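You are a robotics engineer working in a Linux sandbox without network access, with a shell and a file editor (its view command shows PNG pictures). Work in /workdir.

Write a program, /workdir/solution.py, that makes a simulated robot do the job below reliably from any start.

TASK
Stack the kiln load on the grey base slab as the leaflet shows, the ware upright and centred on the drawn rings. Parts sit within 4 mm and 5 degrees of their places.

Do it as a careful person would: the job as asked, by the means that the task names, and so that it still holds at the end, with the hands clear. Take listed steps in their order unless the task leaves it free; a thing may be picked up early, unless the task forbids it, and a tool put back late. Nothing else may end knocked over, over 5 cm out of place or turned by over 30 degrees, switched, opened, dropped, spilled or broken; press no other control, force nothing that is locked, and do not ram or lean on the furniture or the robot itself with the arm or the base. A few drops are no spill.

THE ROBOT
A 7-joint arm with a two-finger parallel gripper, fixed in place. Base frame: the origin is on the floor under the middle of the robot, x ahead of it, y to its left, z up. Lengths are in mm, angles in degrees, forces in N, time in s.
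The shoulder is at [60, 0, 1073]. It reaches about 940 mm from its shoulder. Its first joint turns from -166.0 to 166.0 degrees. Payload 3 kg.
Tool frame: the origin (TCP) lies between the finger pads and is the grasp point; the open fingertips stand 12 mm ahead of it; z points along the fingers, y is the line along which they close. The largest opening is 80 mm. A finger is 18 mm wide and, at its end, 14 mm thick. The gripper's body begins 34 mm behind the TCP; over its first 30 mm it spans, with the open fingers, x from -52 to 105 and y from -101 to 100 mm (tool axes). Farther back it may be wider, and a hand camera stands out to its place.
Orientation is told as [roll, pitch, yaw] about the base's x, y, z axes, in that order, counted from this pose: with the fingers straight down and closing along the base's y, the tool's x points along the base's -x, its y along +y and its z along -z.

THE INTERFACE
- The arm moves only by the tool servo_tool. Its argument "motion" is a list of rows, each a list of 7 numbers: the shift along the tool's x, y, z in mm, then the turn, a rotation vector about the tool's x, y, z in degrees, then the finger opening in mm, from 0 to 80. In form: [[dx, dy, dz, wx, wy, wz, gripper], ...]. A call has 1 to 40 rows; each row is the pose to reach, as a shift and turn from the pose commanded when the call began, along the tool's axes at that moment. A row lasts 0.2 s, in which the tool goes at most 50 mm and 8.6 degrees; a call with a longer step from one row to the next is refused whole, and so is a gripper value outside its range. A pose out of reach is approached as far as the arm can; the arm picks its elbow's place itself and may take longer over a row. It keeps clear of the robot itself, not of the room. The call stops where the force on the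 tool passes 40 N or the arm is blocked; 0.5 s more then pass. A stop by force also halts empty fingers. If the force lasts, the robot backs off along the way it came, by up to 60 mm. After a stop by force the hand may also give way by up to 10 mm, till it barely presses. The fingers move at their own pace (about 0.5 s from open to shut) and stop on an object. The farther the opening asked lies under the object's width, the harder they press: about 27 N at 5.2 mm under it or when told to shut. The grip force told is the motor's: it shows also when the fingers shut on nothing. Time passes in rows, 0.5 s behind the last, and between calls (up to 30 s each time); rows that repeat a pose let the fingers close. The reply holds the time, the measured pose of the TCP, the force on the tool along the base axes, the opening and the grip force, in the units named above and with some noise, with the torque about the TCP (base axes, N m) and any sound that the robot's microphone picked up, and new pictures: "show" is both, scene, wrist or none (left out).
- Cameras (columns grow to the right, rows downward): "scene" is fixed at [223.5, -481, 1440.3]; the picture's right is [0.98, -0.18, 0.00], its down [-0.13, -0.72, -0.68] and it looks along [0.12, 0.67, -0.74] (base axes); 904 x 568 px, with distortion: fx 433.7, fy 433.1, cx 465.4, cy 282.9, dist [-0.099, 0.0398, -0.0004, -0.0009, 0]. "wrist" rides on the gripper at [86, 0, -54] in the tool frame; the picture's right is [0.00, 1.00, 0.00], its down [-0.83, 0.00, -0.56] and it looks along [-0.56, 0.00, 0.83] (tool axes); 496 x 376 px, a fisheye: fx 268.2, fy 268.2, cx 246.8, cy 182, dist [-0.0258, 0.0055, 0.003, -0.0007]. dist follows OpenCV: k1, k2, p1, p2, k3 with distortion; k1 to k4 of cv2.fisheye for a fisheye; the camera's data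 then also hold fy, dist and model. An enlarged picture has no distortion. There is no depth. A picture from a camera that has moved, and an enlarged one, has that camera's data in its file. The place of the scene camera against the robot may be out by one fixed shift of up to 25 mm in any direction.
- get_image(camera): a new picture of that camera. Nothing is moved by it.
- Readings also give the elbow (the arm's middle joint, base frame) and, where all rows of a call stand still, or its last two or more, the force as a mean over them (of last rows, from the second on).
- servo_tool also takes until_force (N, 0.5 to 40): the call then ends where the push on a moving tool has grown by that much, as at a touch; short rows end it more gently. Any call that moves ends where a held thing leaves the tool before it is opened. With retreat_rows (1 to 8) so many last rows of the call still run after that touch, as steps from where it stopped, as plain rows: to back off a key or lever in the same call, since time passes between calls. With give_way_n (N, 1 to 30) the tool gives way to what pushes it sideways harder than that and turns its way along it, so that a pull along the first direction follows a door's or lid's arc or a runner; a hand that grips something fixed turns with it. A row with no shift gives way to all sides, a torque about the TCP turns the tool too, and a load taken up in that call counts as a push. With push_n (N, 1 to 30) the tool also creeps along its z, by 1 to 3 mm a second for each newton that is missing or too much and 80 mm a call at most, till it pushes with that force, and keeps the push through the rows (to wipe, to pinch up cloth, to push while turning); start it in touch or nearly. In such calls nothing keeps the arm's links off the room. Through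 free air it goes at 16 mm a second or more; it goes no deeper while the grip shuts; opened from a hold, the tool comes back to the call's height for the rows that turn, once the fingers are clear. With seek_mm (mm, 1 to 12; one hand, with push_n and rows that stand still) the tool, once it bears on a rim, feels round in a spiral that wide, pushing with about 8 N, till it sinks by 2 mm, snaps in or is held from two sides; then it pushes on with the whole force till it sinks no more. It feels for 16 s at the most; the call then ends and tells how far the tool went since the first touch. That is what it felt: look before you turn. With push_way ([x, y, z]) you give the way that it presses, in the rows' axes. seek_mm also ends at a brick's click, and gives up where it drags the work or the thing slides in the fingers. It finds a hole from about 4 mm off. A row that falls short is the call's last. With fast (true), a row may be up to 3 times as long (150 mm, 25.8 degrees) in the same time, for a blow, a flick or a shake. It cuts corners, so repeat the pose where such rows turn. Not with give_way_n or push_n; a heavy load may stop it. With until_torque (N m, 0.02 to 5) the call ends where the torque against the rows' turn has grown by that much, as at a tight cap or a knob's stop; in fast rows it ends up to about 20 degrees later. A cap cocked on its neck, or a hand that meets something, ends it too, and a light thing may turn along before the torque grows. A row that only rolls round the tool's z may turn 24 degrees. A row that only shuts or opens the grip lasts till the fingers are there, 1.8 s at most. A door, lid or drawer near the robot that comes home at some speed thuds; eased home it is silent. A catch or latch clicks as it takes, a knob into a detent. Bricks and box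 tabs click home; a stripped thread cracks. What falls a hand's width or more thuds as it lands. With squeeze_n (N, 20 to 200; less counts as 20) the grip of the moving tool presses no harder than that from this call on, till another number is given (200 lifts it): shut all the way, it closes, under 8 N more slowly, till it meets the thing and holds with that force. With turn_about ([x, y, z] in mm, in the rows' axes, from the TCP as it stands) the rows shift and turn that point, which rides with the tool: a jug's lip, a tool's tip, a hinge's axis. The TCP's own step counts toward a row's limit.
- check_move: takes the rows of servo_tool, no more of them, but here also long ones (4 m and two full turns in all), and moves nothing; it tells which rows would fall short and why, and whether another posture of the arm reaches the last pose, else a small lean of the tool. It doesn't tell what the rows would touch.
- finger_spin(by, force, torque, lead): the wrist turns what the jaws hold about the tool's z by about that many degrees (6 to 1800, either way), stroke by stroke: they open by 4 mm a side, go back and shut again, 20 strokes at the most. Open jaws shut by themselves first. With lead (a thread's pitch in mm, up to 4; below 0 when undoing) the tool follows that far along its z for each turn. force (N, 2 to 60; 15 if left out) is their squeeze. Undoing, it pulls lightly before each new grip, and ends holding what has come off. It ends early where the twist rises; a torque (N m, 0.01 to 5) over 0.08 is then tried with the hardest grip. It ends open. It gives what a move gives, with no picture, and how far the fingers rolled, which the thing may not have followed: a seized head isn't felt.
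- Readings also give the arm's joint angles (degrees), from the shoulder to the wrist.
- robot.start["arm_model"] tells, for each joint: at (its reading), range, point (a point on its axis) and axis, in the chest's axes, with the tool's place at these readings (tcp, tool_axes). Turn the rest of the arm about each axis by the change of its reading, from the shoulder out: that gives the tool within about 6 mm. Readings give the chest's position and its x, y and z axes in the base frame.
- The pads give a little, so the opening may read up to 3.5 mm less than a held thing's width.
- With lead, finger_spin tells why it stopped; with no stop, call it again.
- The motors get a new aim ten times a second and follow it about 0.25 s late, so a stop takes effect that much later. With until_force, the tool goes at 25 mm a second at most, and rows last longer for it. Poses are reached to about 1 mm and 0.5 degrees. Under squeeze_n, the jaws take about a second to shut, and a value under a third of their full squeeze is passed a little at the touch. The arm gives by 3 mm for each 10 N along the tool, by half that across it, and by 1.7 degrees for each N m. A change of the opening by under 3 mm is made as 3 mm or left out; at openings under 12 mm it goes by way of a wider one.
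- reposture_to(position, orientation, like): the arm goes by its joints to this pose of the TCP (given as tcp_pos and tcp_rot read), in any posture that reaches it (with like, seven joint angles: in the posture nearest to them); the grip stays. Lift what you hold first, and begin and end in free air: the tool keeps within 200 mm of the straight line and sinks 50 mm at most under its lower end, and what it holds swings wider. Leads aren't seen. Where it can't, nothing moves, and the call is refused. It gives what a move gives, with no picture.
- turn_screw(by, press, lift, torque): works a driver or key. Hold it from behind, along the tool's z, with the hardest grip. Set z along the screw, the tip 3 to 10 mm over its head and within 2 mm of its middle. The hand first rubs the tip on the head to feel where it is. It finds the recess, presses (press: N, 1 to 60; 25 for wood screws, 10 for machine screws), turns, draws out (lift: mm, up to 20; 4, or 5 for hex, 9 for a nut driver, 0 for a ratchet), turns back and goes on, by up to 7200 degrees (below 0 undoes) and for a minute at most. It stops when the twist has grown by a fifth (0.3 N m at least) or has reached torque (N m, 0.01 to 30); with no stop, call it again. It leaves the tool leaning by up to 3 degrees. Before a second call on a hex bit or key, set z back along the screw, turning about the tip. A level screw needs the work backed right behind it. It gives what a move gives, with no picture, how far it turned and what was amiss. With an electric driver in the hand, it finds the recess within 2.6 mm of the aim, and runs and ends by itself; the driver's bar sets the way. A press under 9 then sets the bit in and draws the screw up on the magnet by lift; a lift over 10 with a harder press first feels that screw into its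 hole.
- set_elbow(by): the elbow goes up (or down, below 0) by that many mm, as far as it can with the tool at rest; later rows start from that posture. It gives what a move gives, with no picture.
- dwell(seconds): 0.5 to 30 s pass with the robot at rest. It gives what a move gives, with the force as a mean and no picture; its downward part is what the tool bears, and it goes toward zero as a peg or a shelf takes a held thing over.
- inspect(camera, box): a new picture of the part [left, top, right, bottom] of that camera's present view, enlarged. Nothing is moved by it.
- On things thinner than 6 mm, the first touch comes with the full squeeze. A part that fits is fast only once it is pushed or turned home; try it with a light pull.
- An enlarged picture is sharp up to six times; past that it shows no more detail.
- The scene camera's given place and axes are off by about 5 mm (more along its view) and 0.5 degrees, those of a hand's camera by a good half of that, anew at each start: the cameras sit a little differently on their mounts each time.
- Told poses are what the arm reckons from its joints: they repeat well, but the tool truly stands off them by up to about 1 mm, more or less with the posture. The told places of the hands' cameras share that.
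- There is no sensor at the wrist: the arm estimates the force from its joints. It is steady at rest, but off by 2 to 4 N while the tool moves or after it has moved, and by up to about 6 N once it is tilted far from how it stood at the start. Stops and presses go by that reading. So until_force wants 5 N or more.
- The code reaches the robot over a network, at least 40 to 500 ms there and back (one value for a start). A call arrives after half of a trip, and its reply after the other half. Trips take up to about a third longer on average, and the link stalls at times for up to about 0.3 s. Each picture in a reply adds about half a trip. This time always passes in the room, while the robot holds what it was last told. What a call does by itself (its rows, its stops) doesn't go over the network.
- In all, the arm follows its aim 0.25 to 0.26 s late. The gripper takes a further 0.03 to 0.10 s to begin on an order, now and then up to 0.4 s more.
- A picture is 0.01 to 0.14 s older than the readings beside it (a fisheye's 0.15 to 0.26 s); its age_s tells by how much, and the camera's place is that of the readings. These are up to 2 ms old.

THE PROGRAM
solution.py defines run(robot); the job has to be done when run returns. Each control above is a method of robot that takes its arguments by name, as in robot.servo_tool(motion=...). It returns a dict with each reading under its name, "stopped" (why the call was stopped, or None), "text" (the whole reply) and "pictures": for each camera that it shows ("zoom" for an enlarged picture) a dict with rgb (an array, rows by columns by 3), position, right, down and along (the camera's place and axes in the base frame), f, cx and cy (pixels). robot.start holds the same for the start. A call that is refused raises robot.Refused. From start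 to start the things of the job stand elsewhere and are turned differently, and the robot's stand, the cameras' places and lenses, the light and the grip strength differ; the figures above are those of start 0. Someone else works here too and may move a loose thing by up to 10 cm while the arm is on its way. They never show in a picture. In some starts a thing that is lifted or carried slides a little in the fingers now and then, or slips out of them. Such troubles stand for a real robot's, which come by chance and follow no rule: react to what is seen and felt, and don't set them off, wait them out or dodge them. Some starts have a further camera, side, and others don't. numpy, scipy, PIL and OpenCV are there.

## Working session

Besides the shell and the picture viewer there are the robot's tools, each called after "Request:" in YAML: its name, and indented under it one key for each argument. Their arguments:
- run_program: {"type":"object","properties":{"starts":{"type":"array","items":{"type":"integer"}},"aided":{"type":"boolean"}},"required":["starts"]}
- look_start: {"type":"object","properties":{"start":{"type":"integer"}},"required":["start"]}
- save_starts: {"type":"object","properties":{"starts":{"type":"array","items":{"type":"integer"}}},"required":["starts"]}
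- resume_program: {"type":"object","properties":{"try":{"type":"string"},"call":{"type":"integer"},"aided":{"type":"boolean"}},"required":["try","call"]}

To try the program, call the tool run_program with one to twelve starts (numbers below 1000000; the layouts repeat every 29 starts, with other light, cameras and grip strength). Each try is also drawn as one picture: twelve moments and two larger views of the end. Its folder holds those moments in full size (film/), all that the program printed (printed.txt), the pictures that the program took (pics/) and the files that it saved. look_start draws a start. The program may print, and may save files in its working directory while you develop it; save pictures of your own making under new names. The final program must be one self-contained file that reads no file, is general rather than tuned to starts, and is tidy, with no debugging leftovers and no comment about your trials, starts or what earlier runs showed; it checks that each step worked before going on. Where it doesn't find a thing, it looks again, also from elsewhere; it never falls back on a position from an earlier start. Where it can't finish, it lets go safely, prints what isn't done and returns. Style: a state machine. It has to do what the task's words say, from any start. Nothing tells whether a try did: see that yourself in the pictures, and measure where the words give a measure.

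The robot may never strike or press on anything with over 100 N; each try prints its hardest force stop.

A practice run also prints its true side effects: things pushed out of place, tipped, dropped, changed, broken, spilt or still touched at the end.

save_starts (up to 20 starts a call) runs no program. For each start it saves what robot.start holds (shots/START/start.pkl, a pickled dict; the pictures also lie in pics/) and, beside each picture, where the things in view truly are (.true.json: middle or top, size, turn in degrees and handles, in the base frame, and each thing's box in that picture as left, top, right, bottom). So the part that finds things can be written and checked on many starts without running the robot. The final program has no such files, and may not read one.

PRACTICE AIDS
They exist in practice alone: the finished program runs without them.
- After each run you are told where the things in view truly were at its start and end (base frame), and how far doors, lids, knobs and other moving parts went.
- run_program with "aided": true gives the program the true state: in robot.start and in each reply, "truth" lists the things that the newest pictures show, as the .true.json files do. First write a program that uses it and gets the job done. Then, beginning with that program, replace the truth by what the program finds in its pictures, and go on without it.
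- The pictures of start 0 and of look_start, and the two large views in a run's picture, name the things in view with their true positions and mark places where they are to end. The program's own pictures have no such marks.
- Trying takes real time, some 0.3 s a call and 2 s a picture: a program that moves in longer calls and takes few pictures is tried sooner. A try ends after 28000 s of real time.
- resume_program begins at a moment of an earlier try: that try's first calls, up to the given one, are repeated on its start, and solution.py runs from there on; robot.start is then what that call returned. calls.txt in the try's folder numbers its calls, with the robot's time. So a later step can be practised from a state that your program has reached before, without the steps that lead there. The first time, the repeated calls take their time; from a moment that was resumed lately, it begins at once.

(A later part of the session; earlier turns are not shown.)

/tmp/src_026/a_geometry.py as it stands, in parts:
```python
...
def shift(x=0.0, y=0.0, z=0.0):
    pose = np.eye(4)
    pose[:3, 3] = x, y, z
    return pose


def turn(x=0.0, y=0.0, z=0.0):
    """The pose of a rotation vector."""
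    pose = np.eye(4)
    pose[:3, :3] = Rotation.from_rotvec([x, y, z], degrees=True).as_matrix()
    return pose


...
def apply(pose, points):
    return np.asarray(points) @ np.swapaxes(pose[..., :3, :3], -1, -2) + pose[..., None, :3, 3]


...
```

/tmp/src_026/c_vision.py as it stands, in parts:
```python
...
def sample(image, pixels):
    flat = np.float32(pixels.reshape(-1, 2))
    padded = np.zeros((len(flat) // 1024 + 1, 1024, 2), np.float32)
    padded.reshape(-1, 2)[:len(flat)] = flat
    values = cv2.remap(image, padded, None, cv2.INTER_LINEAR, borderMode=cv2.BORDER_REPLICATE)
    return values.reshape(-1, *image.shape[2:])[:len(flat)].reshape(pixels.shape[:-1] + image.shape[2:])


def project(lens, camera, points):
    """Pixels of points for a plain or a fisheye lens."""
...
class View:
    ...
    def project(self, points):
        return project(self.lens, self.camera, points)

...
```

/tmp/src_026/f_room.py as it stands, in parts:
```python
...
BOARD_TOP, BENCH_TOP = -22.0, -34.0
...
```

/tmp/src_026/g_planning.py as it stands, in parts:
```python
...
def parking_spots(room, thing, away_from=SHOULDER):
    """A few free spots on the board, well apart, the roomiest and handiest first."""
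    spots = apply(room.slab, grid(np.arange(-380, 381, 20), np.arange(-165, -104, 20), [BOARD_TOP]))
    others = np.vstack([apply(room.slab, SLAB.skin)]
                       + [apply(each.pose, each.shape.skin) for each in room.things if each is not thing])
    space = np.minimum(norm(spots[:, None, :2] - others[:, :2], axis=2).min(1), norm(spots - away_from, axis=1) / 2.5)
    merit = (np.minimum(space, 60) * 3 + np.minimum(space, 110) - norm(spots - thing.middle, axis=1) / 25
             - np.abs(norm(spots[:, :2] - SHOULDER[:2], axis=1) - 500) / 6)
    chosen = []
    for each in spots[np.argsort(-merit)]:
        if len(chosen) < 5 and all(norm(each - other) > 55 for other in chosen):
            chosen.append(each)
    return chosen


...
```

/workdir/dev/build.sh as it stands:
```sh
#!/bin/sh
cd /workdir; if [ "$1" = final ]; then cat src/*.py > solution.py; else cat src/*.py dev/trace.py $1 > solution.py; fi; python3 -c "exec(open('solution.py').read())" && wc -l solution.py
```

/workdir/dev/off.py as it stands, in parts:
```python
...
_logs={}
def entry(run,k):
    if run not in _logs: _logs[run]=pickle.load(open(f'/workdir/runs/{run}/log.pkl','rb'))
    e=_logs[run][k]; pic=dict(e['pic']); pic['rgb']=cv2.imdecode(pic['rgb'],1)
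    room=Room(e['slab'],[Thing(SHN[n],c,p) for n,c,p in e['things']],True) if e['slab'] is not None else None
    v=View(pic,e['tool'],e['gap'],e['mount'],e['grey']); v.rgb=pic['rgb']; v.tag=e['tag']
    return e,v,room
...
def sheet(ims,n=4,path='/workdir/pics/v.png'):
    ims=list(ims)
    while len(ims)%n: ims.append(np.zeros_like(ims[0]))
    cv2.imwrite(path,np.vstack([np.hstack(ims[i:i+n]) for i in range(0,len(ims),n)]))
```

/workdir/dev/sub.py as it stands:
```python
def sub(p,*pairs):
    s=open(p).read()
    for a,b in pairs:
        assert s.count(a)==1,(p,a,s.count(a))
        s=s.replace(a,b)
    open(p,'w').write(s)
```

View /workdir/pics/v.png

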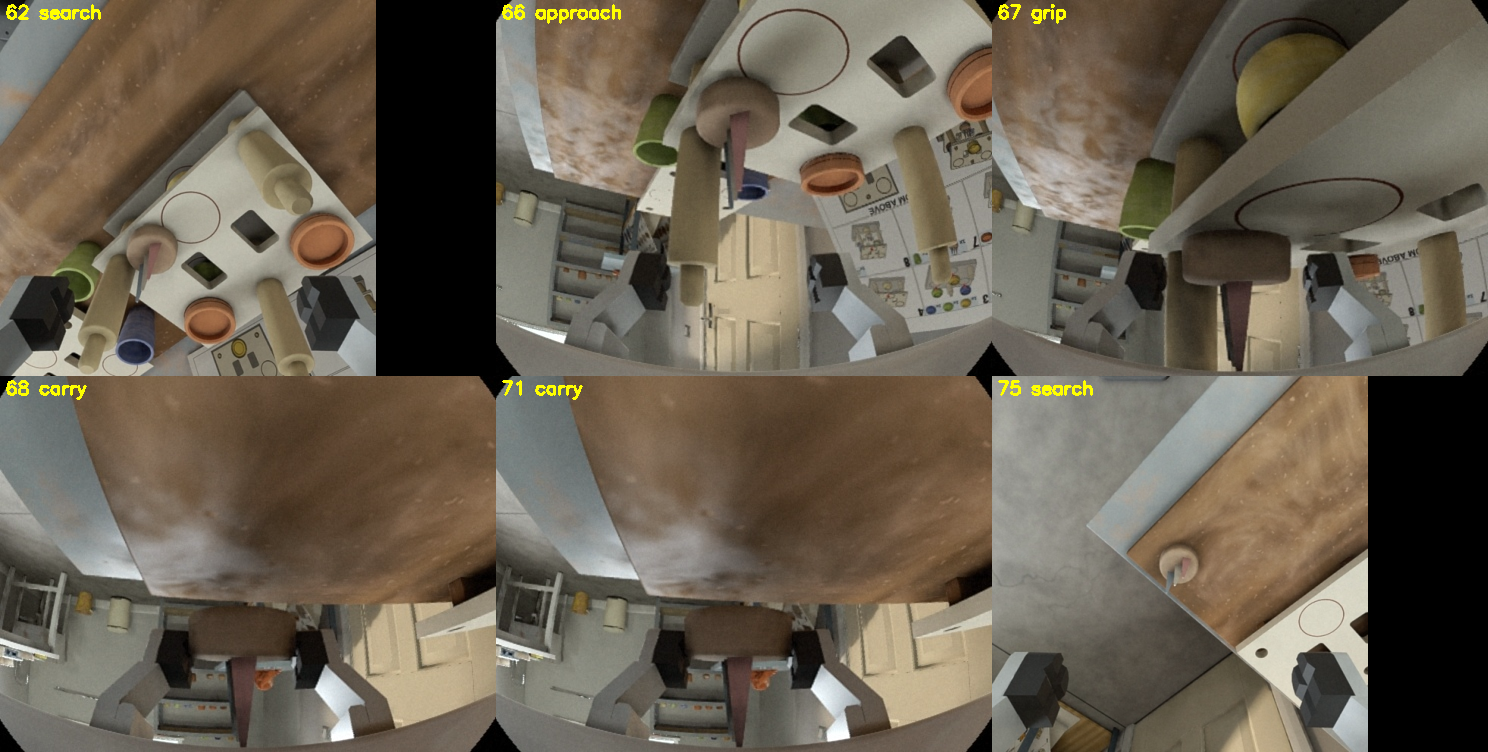

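```bash
cd /workdir && pkill -f dev/mc.py; python3 - <<'EOF'
exec(open('dev/sub.py').read())
sub('src/g_planning.py',('np.arange(-380, 381, 20), np.arange(-165, -104, 20)','np.arange(-380, 341, 20), np.arange(-165, -104, 20)'))
EOF
dev/build.sh; tail -5 runs/022_start74/calls.txt
```

```text
1888 solution.py
87 211.8 s servo_tool
88 211.9 s inspect
89 214.1 s servo_tool
90 214.2 s inspect
91 240.9 s servo_tool
```

Request:
resume_program:
  try: "022_start74"
  call: 91

```text
start 74: the program crashed; ended at 241 s after 0 calls; force stops 0; side effects: none; picture: runs/027_start74/film.png
truly, at the start (base frame, mm): short kiln prop middle [118.0, 609.0, 777.0], turned -96.0 degrees; short kiln prop middle [-102.0, 806.0, 742.0], turned -131.0 degrees; short kiln prop middle [-30.0, 631.0, 777.0], turned 143.0 degrees; slotted kiln shelf middle [110.0, 810.0, 763.0], turned -45.0 degrees; tall kiln prop middle [478.0, 143.0, 789.0], turned -74.0 degrees; tall kiln prop middle [439.0, 282.0, 789.0], turned 159.0 degrees; tall kiln prop middle [423.0, 177.0, 789.0], turned 13.0 degrees; slotted kiln shelf middle [555.0, 364.0, 763.0], turned -45.0 degrees; unfired pinch pot middle [183.0, 640.0, 759.0], turned -29.0 degrees; unfired pinch pot middle [35.0, 571.0, 760.0], turned -90.0 degrees; unfired pinch pot middle [273.0, 740.0, 759.0], turned 155.0 degrees; drip saucer middle [167.0, 399.0, 745.0], turned 121.0 degrees; unfired beaker middle [308.0, 298.0, 771.0], turned 13.0 degrees; drip saucer middle [276.0, 394.0, 748.0], turned -108.0 degrees; unfired beaker middle [455.0, 462.0, 771.0], turned 142.0 degrees; cone pack middle [388.0, 360.0, 767.0], turned 108.0 degrees
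truly, at the end (base frame, mm): short kiln prop middle [219.0, 579.0, 799.0], turned -111.0 degrees; short kiln prop middle [-62.0, 860.0, 743.0], turned -133.0 degrees; short kiln prop middle [351.0, 606.0, 799.0], turned 108.0 degrees; slotted kiln shelf middle [110.0, 810.0, 763.0], turned -45.0 degrees; tall kiln prop middle [478.0, 143.0, 789.0], turned -74.0 degrees; tall kiln prop middle [439.0, 282.0, 789.0], turned 159.0 degrees; tall kiln prop middle [423.0, 177.0, 789.0], turned 13.0 degrees; slotted kiln shelf middle [555.0, 364.0, 763.0], turned -45.0 degrees; unfired pinch pot middle [183.0, 640.0, 759.0], turned -29.0 degrees; unfired pinch pot middle [35.0, 571.0, 760.0], turned -90.0 degrees; unfired pinch pot middle [273.0, 740.0, 759.0], turned 155.0 degrees; drip saucer middle [167.0, 399.0, 745.0], turned 121.0 degrees; unfired beaker middle [308.0, 298.0, 771.0], turned 13.0 degrees; drip saucer middle [276.0, 394.0, 748.0], turned -108.0 degrees; unfired beaker middle [455.0, 462.0, 771.0], turned 142.0 degrees; cone pack middle [364.0, 364.0, 767.0], turned 46.0 degrees
Traceback (most recent call last):
  File "solution.py", line 1882, in run
    try: _run(robot)
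         ~~~~^^^^^^^
  File "solution.py", line 1812, in run
    Loader(robot).run()
    ~~~~~~^^^^^^^
  File "solution.py", line 1473, in __init__
    self.arm = Arm(robot)
               ~~~^^^^^^^
  File "solution.py", line 922, in __init__
    self.lens = robot.start["pictures"]["wrist"]
                ~~~~~~~~~~~~~~~~~~~~~~~^^^^^^^^^
KeyError: 'wrist'

During handling of the above exception, another exception occurred:

Traceback (most recent call last):
  File "solution.py", line 1886, in run
    for s in j.load.steps if j.load else ():
                             ^^^^^^
AttributeError: 'NoneType' object has no attribute 'load'
```

```bash
cd /workdir && python3 - <<'EOF'
exec(open('dev/sub.py').read())
sub('src/e_arm.py',('self.lens = robot.start["pictures"]["wrist"]','self.lens = robot.get_image(camera="wrist")["pictures"]["wrist"]'))
EOF
dev/build.sh
```

```text
1888 solution.py
```

Request:
resume_program:
  try: "022_start74"
  call: 91

```text
start 74: the program ran to its end; ended at 921 s after 365 calls; force stops 0; side effects: none; picture: runs/028_start74/film.png
truly, at the start (base frame, mm): short kiln prop middle [118.0, 609.0, 777.0], turned -96.0 degrees; short kiln prop middle [-102.0, 806.0, 742.0], turned -131.0 degrees; short kiln prop middle [-30.0, 631.0, 777.0], turned 143.0 degrees; slotted kiln shelf middle [110.0, 810.0, 763.0], turned -45.0 degrees; tall kiln prop middle [478.0, 143.0, 789.0], turned -74.0 degrees; tall kiln prop middle [439.0, 282.0, 789.0], turned 159.0 degrees; tall kiln prop middle [423.0, 177.0, 789.0], turned 13.0 degrees; slotted kiln shelf middle [555.0, 364.0, 763.0], turned -45.0 degrees; unfired pinch pot middle [183.0, 640.0, 759.0], turned -29.0 degrees; unfired pinch pot middle [35.0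, 571.0, 760.0], turned -90.0 degrees; unfired pinch pot middle [273.0, 740.0, 759.0], turned 155.0 degrees; drip saucer middle [167.0, 399.0, 745.0], turned 121.0 degrees; unfired beaker middle [308.0, 298.0, 771.0], turned 13.0 degrees; drip saucer middle [276.0, 394.0, 748.0], turned -108.0 degrees; unfired beaker middle [455.0, 462.0, 771.0], turned 142.0 degrees; cone pack middle [388.0, 360.0, 767.0], turned 108.0 degrees
truly, at the end (base frame, mm): short kiln prop middle [219.0, 579.0, 799.0], turned -111.0 degrees; short kiln prop middle [325.0, 473.0, 799.0], turned -62.0 degrees; slotted kiln shelf middle [311.0, 566.0, 819.0], turned -45.0 degrees; tall kiln prop middle [351.0, 606.0, 872.0], turned -29.0 degrees; tall kiln prop middle [219.0, 579.0, 872.0], turned -166.0 degrees; tall kiln prop middle [325.0, 474.0, 872.0], turned 48.0 degrees; slotted kiln shelf middle [311.0, 566.0, 905.0], turned -45.0 degrees; unfired pinch pot middle [385.0, 551.0, 782.0], turned -125.0 degrees; unfired pinch pot middle [278.0, 533.0, 781.0], turned -174.0 degrees; drip saucer middle [296.0, 639.0, 831.0], turned 132.0 degrees; unfired beaker middle [296.0, 640.0, 859.0], turned 28.0 degrees; drip saucer middle [385.0, 551.0, 831.0], turned -73.0 degrees; unfired beaker middle [386.0, 551.0, 859.0], turned 118.0 degrees; cone pack middle [277.0, 533.0, 850.0], turned -44.0 degrees; unfired salt dish middle [279.0, 532.0, 923.0], turned 140.0 degrees; base slab middle [311.0, 566.0, 757.0], turned -45.0 degrees
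carry: the shelf has slid in the fingers
The kiln load is stacked.
```

```bash
cd /workdir && python3 dev/sum.py runs/028_start74 | cut -c1-200; grep -n "plan shelf" runs/028_start74/trace.txt
```

```text
== runs/028_start74 ['END 832s cpu 357']
26    found False ["cone c=1.34[ 179.4 -105.5  -21.4] t7.7 h77']"]
27    found True  ["cone c=1.34[ 179.4 -105.5  -21.4] t7.7 h77']"]
53    plan shelf [-315.4   29.7    5.7] t0.0 h0 -> [314.1  28.7  16.2] t0.0 h0 cost 9.7 w54 lean 0
80    placed right short prop [ 0.5 -0.2  0. ] 254.6/0.4
82    plan short prop [-437.2  -55.1  -21.4] t90.0 h-92 -> [-275.2  -80.3   -9.5] t90.0 h-45 cost 24.9 w25 lean 110
111    placed right short prop [ 0.1 -0.2  0.4] 351.6/90.0
113    plan short prop [-275.7  -80.4   -9.6] t90.0 h-44 -> [ 75. -56.   0.] t0.0 h-160 cost 9.1 w25 lean 45
355    plan saucer [  16.4 -217.5  -24.8] t23.9 h-89 -> [-63.  42.  61.] t0.0 h-70 cost 2.6 w48 lean 15
448    cannot reach would fall short: row 8, 9 (row 8: joint 7 at its end (1 is at the shoulder); short by 50.0 mm and 95.0 degrees; another posture of the arm reaches the last pose)
533 upper shelf    inhand later 1.75 shift [0.2 0.  3.9] swing [0.1 0.2 0. ] spin -0.1
534 CARRY upper shelf    !! Trouble('the shelf has slid in the fingers')
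placed 17 max 351.6 mean 36.2 cannot 1 low []
53:   plan shelf [-315.4   29.7    5.7] t0.0 h0 -> [314.1  28.7  16.2] t0.0 h0 cost 9.7 w54 lean 0
238:   plan shelf [314.6  28.5  16.2] t0.0 h0 -> [ 0.  0. 61.] t0.0 h-0 cost 3.0 w34 lean 0
515:   plan shelf [314.1  28.7   5.2] t0.0 h0 -> [  0.    0.1 147. ] t0.0 h-0 cost 0.2 w34 lean 0
```

View /workdir/runs/028_start74/film.png

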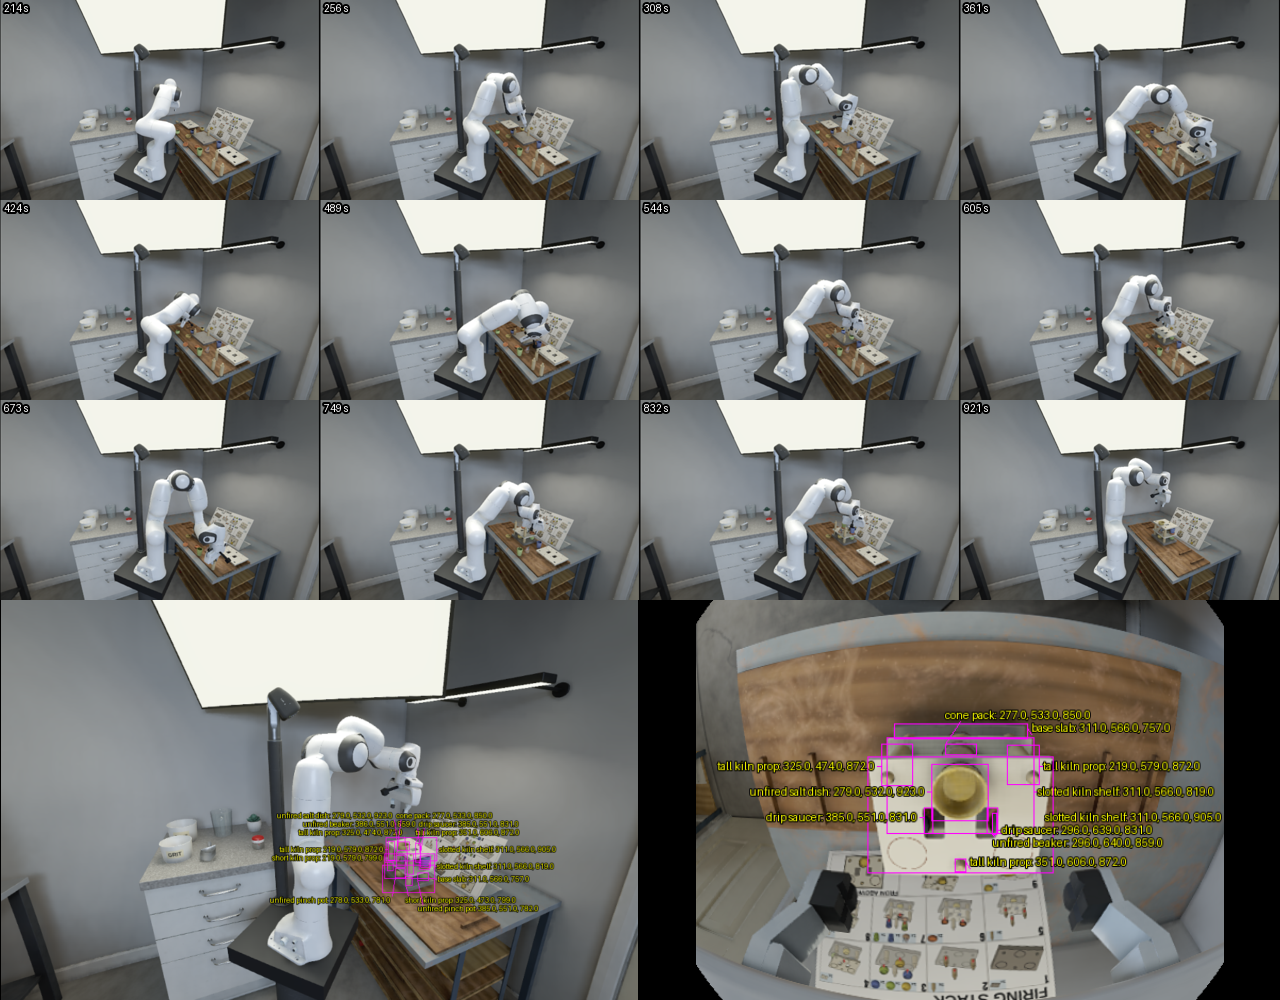

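```bash
cd /workdir; ls pics | head -80; dev/build.sh final; awk 'length>120{print FILENAME": "FNR": "length}' src/*.py; python3 -m pyflakes solution.py 2>&1 | head; python3 - <<'EOF'
import ast,re,collections
s=open('/workdir/solution.py').read(); t=ast.parse(s)
names=[]
for n in ast.walk(t):
    if isinstance(n,(ast.FunctionDef,ast.ClassDef)): names.append(n.name)
    if isinstance(n,ast.Name) and isinstance(n.ctx,ast.Store): names.append(n.id)
    if isinstance(n,ast.Attribute) and isinstance(n.ctx,ast.Store): names.append(n.attr)
print([n for n in set(names) if len(re.findall(r'\b'+n+r'\b',s))<2])
EOF
dev/build.sh
```

```text
v.png
v1.png
v2.png
1812 solution.py
src/d_finding.py: 27: 122
src/g_planning.py: 76: 121
src/h_job.py: 270: 126
python3.13: No module named pyflakes
[]
1888 solution.py
```

```bash
cd /workdir && cat > /tmp/lf.py <<'EOF'
exec(open('/workdir/dev/off.py').read())
ims=[]
for run in [f'026_start{s}' for s in (74,65,6,37,38,42,47,52,53,56)]+['022_start58','022_start86']:
    entry(run,0); L=_logs[run]; slab=L[-1]['slab']
    F=slab@shift(0,125,BENCH_TOP)@turn(x=-19)
    xs,zs=np.meshgrid(np.arange(-330,300,1.25),np.arange(340,0,-1.25))
    P=apply(F,np.stack([xs,0*xs+8,zs],-1).reshape(-1,3))
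    best=None
    for k in range(5,len(L)):
        e=L[k]; cam=e['tool']@e['mount']; pic=e['pic']
        if pic.get('model')!='fisheye' or e['holding']: continue
        px=project(pic,cam,P[::97]); ok=((px>0)&(px<[496,290])).all(1)
        d=np.abs((cam[:3,3]-F[:3,3])@F[:3,1])
        sc=ok.mean()*min(d,250)
        if best is None or sc>best[0]: best=(sc,k)
    e,v,room=entry(run,best[1]); im=sample(v.rgb,v.project(P)).reshape(*xs.shape,3)[...,::-1]
    ims.append(np.clip(im*(140/im.mean()),0,255).astype(np.uint8)); del _logs[run]
sheet(ims,3)
EOF
OMP_NUM_THREADS=1 python3 /tmp/lf.py
```

```text
(no output)
```

View /workdir/pics/v.png

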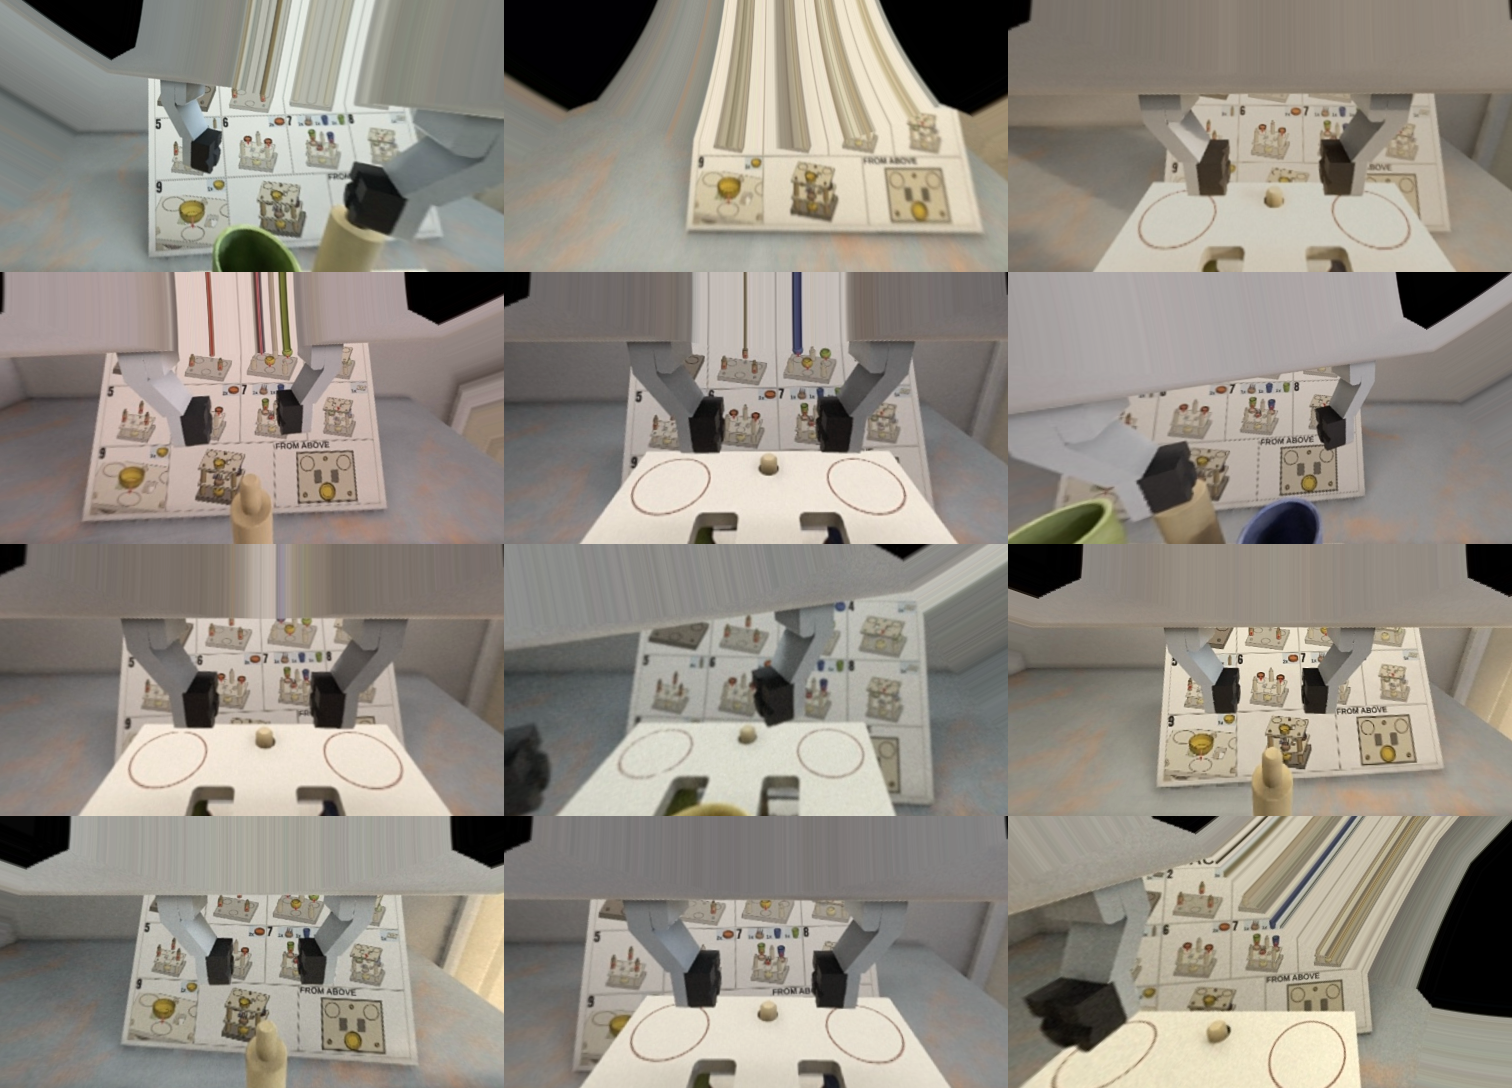

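```bash
cd /workdir && ls src dev && cat dev/build.sh && awk 'length>120 {print FILENAME": "FNR": "$0}' src/*.py && wc -l src/*.py
```

```text
dev:
a.jpg
a.png
b.jpg
base.py
board.py
build.sh
cal0.py
cal1.py
col.py
col2.py
collect.py
cone.py
det.py
fk.py
gt.pkl
gt.py
lib0.py
log23.pkl
m0.jpg
m12.jpg
m18.jpg
m24.jpg
m6.jpg
mc.py
meas.py
mont.py
off.py
plan.py
plan2.py
plan3.py
pm.py
solution_009.py
sub.py
sum.py
sv.py
t1.py
t2.py
t3.py
t4.py
t5.py
t6.py
t7.py
t7b.py
t8.py
t9.py
trace.py
tri.py
views.py

src:
a_geometry.py
b_parts.py
b_steps.py
c_vision.py
d_finding.py
e_arm.py
f_room.py
g_planning.py
h_job.py
#!/bin/sh
cd /workdir; if [ "$1" = final ]; then cat src/*.py > solution.py; else cat src/*.py dev/trace.py $1 > solution.py; fi; python3 -c "exec(open('solution.py').read())" && wc -l solution.py
src/d_finding.py: 27:             pink, blue = (sample(view.colours, view.project(apply(poses, cone))).mean(1) for cone in CONE_PACK.cones[::2])
src/g_planning.py: 76:             poor_view = np.clip((angle(eye - touch, UP) - 68) / 10, 0, 2) * (1 if shape.fragile else 2 * shape.has_front)
src/h_job.py: 270:                         room.things.append(Thing(SHELF, "grey", settled(SHELF, refine(SHELF, pose, views), room.floors(), 3)))
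  105 src/a_geometry.py
  265 src/b_parts.py
   37 src/b_steps.py
  254 src/c_vision.py
  167 src/d_finding.py
  190 src/e_arm.py
  108 src/f_room.py
  331 src/g_planning.py
  355 src/h_job.py
 1812 total
```

```bash
cd /workdir && cat src/a_geometry.py src/b_parts.py src/b_steps.py
```

```text
import contextlib
import functools
import heapq
import itertools
from collections import Counter
from dataclasses import dataclass

import cv2
import numpy as np
from scipy import ndimage
from scipy.optimize import least_squares
from scipy.spatial import ConvexHull
from scipy.spatial.transform import Rotation

# ---------------------------------------------------------------- geometry
# Poses are 4x4 matrices, lengths are mm, angles are degrees.

UP = np.array([0.0, 0.0, 1.0])
inv = np.linalg.inv
norm = np.linalg.norm


def shift(x=0.0, y=0.0, z=0.0):
    pose = np.eye(4)
    pose[:3, 3] = x, y, z
    return pose


def turn(x=0.0, y=0.0, z=0.0):
    """The pose of a rotation vector."""
    pose = np.eye(4)
    pose[:3, :3] = Rotation.from_rotvec([x, y, z], degrees=True).as_matrix()
    return pose


def turn_vector(pose):
    return Rotation.from_matrix(pose[..., :3, :3]).as_rotvec(degrees=True)


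def apply(pose, points):
    return np.asarray(points) @ np.swapaxes(pose[..., :3, :3], -1, -2) + pose[..., None, :3, 3]


def spot(pose, point):
    return pose[..., :3, :3] @ np.asarray(point, float) + pose[..., :3, 3]


def unit(vectors):
    return vectors / np.maximum(norm(vectors, axis=-1, keepdims=True), 1e-9)


def angle(a, b):
    return np.degrees(np.arccos(np.clip(np.sum(unit(a) * unit(b), -1), -1, 1)))


def wrap(degrees):
    return (degrees + 180) % 360 - 180


def heading(pose):
    return np.degrees(np.arctan2(pose[1, 0], pose[0, 0]))


def tilt(pose):
    return angle(pose[..., :3, 2], UP)


def swing(a, b):
    """The shortest rotation vector that takes direction a to direction b."""
    return unit(np.cross(a, b)) * angle(a, b)


def nudged(pose, step, about):
    """The pose, turned by step[3:] about a point and shifted by step[:3]."""
    return shift(*(about + step[:3])) @ turn(*step[3:]) @ shift(*-about) @ pose


def difference(a, b, shape=None):
    """The distance and the angle between two poses; a round part's spin about its axis does not count."""
    if shape and not shape.has_front:
        return norm(a[:3, 3] - b[:3, 3]), angle(a[:3, 2], b[:3, 2])
    return norm(a[:3, 3] - b[:3, 3]), norm(turn_vector(inv(a) @ b))


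def grid(*axes):
    return np.stack(np.meshgrid(*axes, indexing="ij"), -1).reshape(-1, len(axes)).astype(float)


def circle(x, y, z, radius, count):
    """Points of a level circle and their tangents."""
    a = np.arange(count) * 2 * np.pi / count
    radial = np.stack([np.cos(a), np.sin(a), 0 * a], 1)
    return radial * radius + [x, y, z], np.cross(UP, radial)


def line(start, end, spacing):
    """Points along a line, short of its ends, and their tangents."""
    start, end = np.array(start, float), np.array(end, float)
    count = max(1, int(round(norm(end - start) / spacing)))
    share = (np.arange(count)[:, None] + 0.5) / count
    return start + share * (end - start), np.tile(unit(end - start), (count, 1))


def joined(curves):
    return tuple(np.concatenate(part) for part in zip(*curves))


# ---------------------------------------------------------------- solids


class Block:
    """A box between two corners, or the upright cylinder within that box."""

    def __init__(self, low, high, frame=np.eye(4), cylinder=False):
        low, high = np.minimum(low, high), np.maximum(low, high)
        self.pose = frame @ shift(*(low + high) / 2)
        self.half = (high - low) / 2
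        self.radius = norm(self.half)
        self.top = self.pose[2, 3] + np.abs(self.pose[2, :3]) @ self.half
        self.cylinder = cylinder

    def at(self, pose):
        return Block(-self.half, self.half, pose @ self.pose, self.cylinder)

    def distance(self, points):
        """Signed distance of points from the surface."""
        local = (points - self.pose[:3, 3]) @ self.pose[:3, :3]
        x, y, z = (np.abs(local[..., k]) for k in range(3))
        if self.cylinder:
            x = np.hypot(x, y)
            y = np.full_like(x, -1e3)
        x, y, z = x - self.half[0], y - self.half[1], z - self.half[2]
        outside = np.sqrt(np.maximum(x, 0) ** 2 + np.maximum(y, 0) ** 2 + np.maximum(z, 0) ** 2)
        return outside + np.minimum(np.maximum(np.maximum(x, y), z), 0)

    def hides(self, eye, points):
        """Which of the points lie behind the block, seen from the eye."""
        start = spot(inv(self.pose), eye)
        ray = (points - eye) @ self.pose[:3, :3] + 1e-9
        a, b = (-self.half - start) / ray, (self.half - start) / ray
        enter, leave = np.minimum(a, b).max(1), np.maximum(a, b).min(1)
        if self.cylinder:
            speed = (ray[:, :2] ** 2).sum(1)
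            nearest = -(ray[:, :2] @ start[:2]) / speed
            inside = nearest ** 2 - (start[:2] @ start[:2] - self.half[0] ** 2) / speed
            span = np.sqrt(np.maximum(inside, 0))
            enter, leave = np.maximum(enter, nearest - span), np.minimum(leave, nearest + span)
        return (enter < leave) & (enter < 0.995) & (leave > 0)

    def edges(self, spacing):
        steps = [np.linspace(-h, h, int(np.ceil(2 * h / spacing)) + 1) for h in self.half]
        points = grid(*steps)
        return apply(self.pose, points[np.isclose(np.abs(points), self.half).sum(1) >= 2])


def cylinder(radius, low, high, x=0.0, y=0.0):
    return Block([x - radius, y - radius, low], [x + radius, y + radius, high], cylinder=True)


# ---------------------------------------------------------------- the parts


class Turned:
    """A round part. Its origin is the middle of its foot.

    profile: (radius, height) from the middle of the foot round the outside and back to the axis
    creases: the corners of the profile that show as lines
    holds:   (height of the pads' touch, how far that lies ahead of the TCP, width), the best first
    bulk:    (radius, from, to) of the cylinders that enclose it
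    lying:   the tilt at which it rests on its side, where that is well defined
    """

    has_front = False
    azimuths = np.arange(0, 360, 10)
    finger_room = 13
    lead_in = 13  # from this height above its seat on, it meets a peg or a rim

    def __init__(self, name, profile, creases, holds, bulk, lying=None, fragile=True):
        self.name, self.creases, self.fragile = name, creases, fragile
        self.resting_tilts = (0, lying, 180) if lying else (0, 180)
        self.holds = [(UP * height, depth, width) for height, depth, width in holds]
        self.profile = np.array(profile, float)
        self.along = unit(np.diff(self.profile, axis=0))
        self.outward = self.along[:, ::-1] * [1, -1]
        self.blocks = [cylinder(*each) for each in bulk]
        self.radius, self.height = self.profile[:, 0].max(), max(each[2] for each in bulk)
        self.middle = UP * self.height / 2
        self.section = np.zeros((1000, 320), np.uint8)
        cv2.fillPoly(self.section, [np.int32(self.profile * 10)], 1)
        self.section = cv2.erode(self.section, np.ones((7, 7)))
        outside = self.profile[1:self.profile[:, 1].argmax() + 1]
        rows = np.vstack([line(a, b, 6)[0] for a, b in zip(outside, outside[1:])] + [outside[[0, -1]]])
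        self.skin = np.vstack([circle(0, 0, z, r, int(r * 0.7) + 4)[0] for r, z in rows])
        self.core = ((self.skin - self.middle) * 0.75 + self.middle)[::3]
        self.plain = self

    def lines(self, eye):
        """Points and tangents of the outline and of the creases that face the eye."""
        radial, tangents = circle(0, 0, 0, 1, 48)
        facing = (self.outward[:, :1] * (radial @ eye - self.profile[:-1, :1])
                  + self.outward[:, 1:] * (eye[2] - self.profile[:-1, 1:])) > 0
        curves = []
        for k, (r, z) in enumerate(self.profile[1:-1], 1):
            shown = facing[k - 1] | facing[k] if k in self.creases else facing[k - 1] ^ facing[k]
            shown[1::2] &= r > 9
            curves.append((radial[shown] * r + UP * z, tangents[shown]))
        for (out, up), low, high in zip(self.outward, self.profile, self.profile[1:]):
            grazing = (out * low[0] + up * (low[1] - eye[2])) / max(out * norm(eye[:2]), 1e-9)
            if out > 0 and abs(grazing) < 1:
                for side in np.arctan2(eye[1], eye[0]) + np.arccos(grazing) * np.array([-1, 1]):
                    ray = np.array([np.cos(side), np.sin(side), 0])
                    curves.append(line(ray * low[0] + UP * low[1], ray * high[0] + UP * high[1], 2.5))
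        return joined(curves)

    def contour(self, eye):
        """The lines that the part itself does not hide: points, tangents, and which are drawn."""
        points, tangents = self.lines(eye)
        rays = points[:, None] + unit(eye - points)[:, None] * np.arange(1.0, 60, 1.5)[:, None]
        r = np.clip(np.hypot(rays[..., 0], rays[..., 1]) * 10, 0, 319).astype(int)
        z = np.clip(rays[..., 2] * 10, 0, 999).astype(int)
        free = ~self.section[z, r].any(1)
        return points[free], tangents[free], np.zeros(free.sum(), bool)


class ConePack(Turned):
    """A round pad with a pink, a white and a blue cone in a row along its x."""

    has_front = True
    FOOT = np.array([[-4.4, 2.6, 15], [0.5, -5.0, 15], [5.6, 2.6, 15]])
    TIP = np.array([[3.6, 0.3, 50], [4.7, -1.5, 50], [5.8, 0.3, 50]])
    ROW = np.array([[-11.0, 0, 0], [0, 0, 0], [11, 0, 0]])

    def __init__(self):
        profile = [(0, 0), (20.8, 0), (20.6, 12.4), (19, 15), (0, 15)]
        super().__init__("cone pack", profile, [], [(10.5, 8.5, 41.5), (11.5, 9, 41.5)], [(21, 0, 15), (14, 15, 50)])
        self.plain = Turned(self.name, profile, [], [], [(21, 0, 50)])
        self.ribs = joined([line(a + step, b + step, 5) for step in self.ROW for a, b in zip(self.FOOT, self.TIP)])
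        self.cones = line(self.FOOT.mean(0), self.TIP.mean(0), 3)[0][1:-2] + self.ROW[:, None]
        self.faces = np.array([ConvexHull(np.vstack([self.FOOT, self.TIP]) + step).equations for step in self.ROW])
        self.core = np.vstack([circle(0, 0, z, 16, 14)[0] for z in (4, 11)])
        self.skin = np.vstack([self.skin, self.ribs[0], self.TIP.mean(0) + self.ROW])

    def lines(self, eye):
        points, tangents = joined([super().lines(eye), self.ribs])
        heights = self.faces[..., :3] @ points.T + self.faces[..., 3:] + 0.2
        slopes = self.faces[..., :3] @ (eye - points).T + 1e-9
        enter = np.where(slopes < 0, -heights / slopes, 0).max(1)
        leave = np.where(slopes > 0, -heights / slopes, 1).min(1)
        free = (enter > leave).all(0)
        return points[free], tangents[free]


RINGS = {"left": (-63.0, 42.0), "right": (63.0, 42.0), "front": (0.0, -47.0)}
PEGS = {"back": (0.0, 56.0), "left": (-75.0, -56.0), "right": (75.0, -56.0)}
RING_RADIUS = 23.55
SLOT_MIDDLES = np.array([[-29.0, 0, 0], [29.0, 0, 0]])


class Plate:
    """The slab or a shelf. Its origin is the middle of its top, x to the right, y to the back."""

    has_front = True
    fragile = False
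    resting_tilts = (0,)
    middle = np.zeros(3)
    # By the bridge between the slots, or between a slot and the end of the shelf.
    holds = [(np.array([x, 0, -5.5]), depth, width)
             for x, width in ((0, 34), (-68, 54), (68, 54)) for depth in (6, 8.5)]
    azimuths = np.array([90, 270])
    finger_room = 9
    lead_in = 24

    def __init__(self, name, length, depth, thickness, slotted):
        self.name, self.thickness = name, thickness
        self.radius = np.hypot(length, depth) / 2
        self.blocks = [Block([-length / 2, -depth / 2, -thickness], [length / 2, depth / 2, 0])]
        self.skin = self.blocks[0].edges(12)
        self.core = grid([-60, -50, 0, 50, 60], [-12, -6, 6], [0])
        rings = [circle(x, y, 0, RING_RADIUS, 48) for x, y in RINGS.values()]
        cuts = [circle(x, y, 0, 7.3, 16) for x, y in PEGS.values()]
        cuts += [side for x in SLOT_MIDDLES[:, 0] for side in self.rectangle(x, 24, 40, 4)]
        self.marks = joined(rings + cuts if slotted else rings)
        self.sides = self.rectangle(0, length, depth, 2) if slotted else []

    @staticmethod
    def rectangle(x, length, depth, corner):
        a, b = length / 2, depth / 2
        return ([line([x - a + corner, y, 0], [x + a - corner, y, 0], 5) for y in (-b, b)]
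                + [line([x + side, corner - b, 0], [x + side, b - corner, 0], 5) for side in (-a, a)])

    def contour(self, eye):
        """The marks on the top unless it is seen too flatly, and the edges: points, tangents, which are drawn."""
        points, tangents = self.marks
        steep = unit(eye - points)[:, 2] > 0.2
        curves = [(points[steep], tangents[steep])]
        for top, along in self.sides:
            if (eye - top.mean(0)) @ unit(top.mean(0)) > 20:
                curves += [(top, along), (top - UP * self.thickness, along)]
            elif eye[2] > 10:
                curves.append((top, along))
        points, tangents = joined(curves)
        return points, tangents, np.arange(len(points)) < steep[:48 * len(RINGS)].sum()


def prop(name, body):
    return Turned(name, [(0, 0), (12.5, 0), (12.5, body - 1), (11.7, body - 0.2), (6, body - 0.2),
                         (6, body + 17.2), (4.1, body + 19.8), (0, body + 19.8)], [2, 6],
                  [(body - 10, 3, 25), (body - 20, 7, 25), (9, 9, 25), (body + 13.5, 6, 12)],
                  [(12.5, 0, body), (6, body, body + 20)], lying=90, fragile=False)


SLAB = Plate("base slab", 200, 160, 22, slotted=False)
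SHELF = Plate("shelf", 190, 150, 11, slotted=True)
SHORT_PROP = prop("short prop", 50)
TALL_PROP = prop("tall prop", 75)
POT = Turned("pot", [(0, 0), (13.5, 0), (18.4, 4), (22, 9), (23.7, 14), (24, 19), (23.3, 24), (21.5, 29),
                     (18.8, 33.3), (17.5, 34.2), (16.1, 33.5), (20, 20), (12, 5), (0, 5)], [10],
             [(18, 3, 48), (18, 7, 48)], [(23, 0, 34)])
SAUCER = Turned("saucer", [(0, 0), (22.6, 0), (24, 2), (24, 11.8), (22, 12.6), (19.5, 11.8), (19.5, 4),
                           (0, 4)], [3, 5, 6], [(7, 7.5, 48), (8, 8.5, 48), (9.5, 9.5, 48)], [(24, 0, 13)])
BEAKER = Turned("beaker", [(0, 0), (16.8, 0), (17.3, 4), (18.9, 18), (21.2, 32), (22.1, 46), (22.6, 57.5),
                           (19.6, 57.5), (14, 4), (0, 4)], [6, 7], [(46, 3, 45), (48, 7, 45), (34, 7, 43)],
                [(19.5, 0, 25), (22.5, 25, 58)], lying=84)
BOWL = Turned("bowl", [(0, 0), (17.4, 0), (21.8, 5), (25.3, 10), (26.8, 16), (27.7, 23.6), (25, 23.6),
                       (23, 13), (16, 4), (0, 4)], [5, 6], [(18, 3, 55), (19, 7, 55)], [(27.5, 0, 24)])
CONE_PACK = ConePack()


class Thing:
    """A part in the room."""

    def __init__(self, shape, colour, pose):
        self.shape, self.colour, self.pose = shape, colour, pose
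        self.kind = shape, colour
        self.detours = 0

    @property
    def middle(self):
        return spot(self.pose, self.shape.middle)

    @property
    def blocks(self):
        return [block.at(self.pose) for block in self.shape.blocks]


# ---------------------------------------------------------------- the hand

CAMERA_MOUNT = shift(86, 0, -53.5) @ turn(y=-34.2) @ turn(z=90)
HAND_BODY = [Block(low, high) for low, high in (
    ([-21, -102, -50], [21, 102, -34]), ([-26, -103, -70], [26, 103, -50]),
    ([-32, -104, -125], [32, 104, -70]), ([-53, -17, -86], [-20, 17, -44]))]
HAND_REST = [Block(low, high) for low, high in (
    ([72, -16, -90], [110, 16, -48]), ([25, -9, -105], [80, 9, -70]), ([-60, -60, -290], [60, 60, -125]))]
# In the wrist's frame, with a margin for the elbow's drift.
WRIST = [cylinder(58, -56, 134), Block([-52, -200, -20], [52, 0, 134])]
WRIST_SKIN = np.vstack([WRIST[1].edges(40)] + [circle(0, 0, z, 58, 16)[0] for z in (-56, 134)])


def fingers(opening):
    """The two pads first, then the shanks behind them."""
    steps = ((9, 0, 14, -6, 12), (10, 3, 21, -20, -6), (10.5, 6, 27, -34, -20))
    return [Block([-x, side * (opening / 2 + inner), back], [x, side * (opening / 2 + outer), front])
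            for x, inner, outer, back, front in steps for side in (-1, 1)]


@functools.cache
def hand(opening):
    """The blocks of the whole hand, and points on them."""
    blocks = fingers(opening) + HAND_BODY + HAND_REST
    return blocks, np.vstack([block.edges(6 if k < 2 else 25) for k, block in enumerate(blocks)])


# ---------------------------------------------------------------- the leaflet


@dataclass(eq=False)
class Step:
    """One part of the load: its place in the slab's frame, and the steps whose parts carry it."""
    name: str
    shape: object
    colour: str
    place: np.ndarray
    rests_on: tuple = ()
    tries: int = 0

    @property
    def kind(self):
        return self.shape, self.colour


def leaflet():
    """The steps in the leaflet's order. Within one picture, the low cone pack goes in before the beakers."""
    def step(where, shape, colour, xy, height, rests_on=()):
        return Step(f"{where} {shape.name}", shape, colour, shift(*xy, height), tuple(rests_on))

    short = [step(where, SHORT_PROP, "buff", xy, 0) for where, xy in PEGS.items()]
    pots = [step(colour, POT, colour, RINGS[where], 0)
            for where, colour in (("left", "blue"), ("right", "green"), ("front", "yellow"))]
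    lower = step("lower", SHELF, "grey", (0, 0), 61, short)
    tall = [step(where, TALL_PROP, "buff", xy, 61, [under]) for (where, xy), under in zip(PEGS.items(), short)]
    saucers = [step(where, SAUCER, "terracotta", RINGS[where], 61, [lower]) for where in ("left", "right")]
    beakers = [step(colour, BEAKER, colour, under.place[:2, 3], 65, [under])
               for colour, under in zip(("green", "blue"), saucers)]
    cones = step("front", CONE_PACK, "clay", RINGS["front"], 61, [lower])
    upper = step("upper", SHELF, "grey", (0, 0), 147, tall)
    bowl = step("yellow", BOWL, "yellow", RINGS["front"], 147, [upper])
    return [*short, *pots, lower, *tall, *saucers, cones, *beakers, upper, bowl]
```

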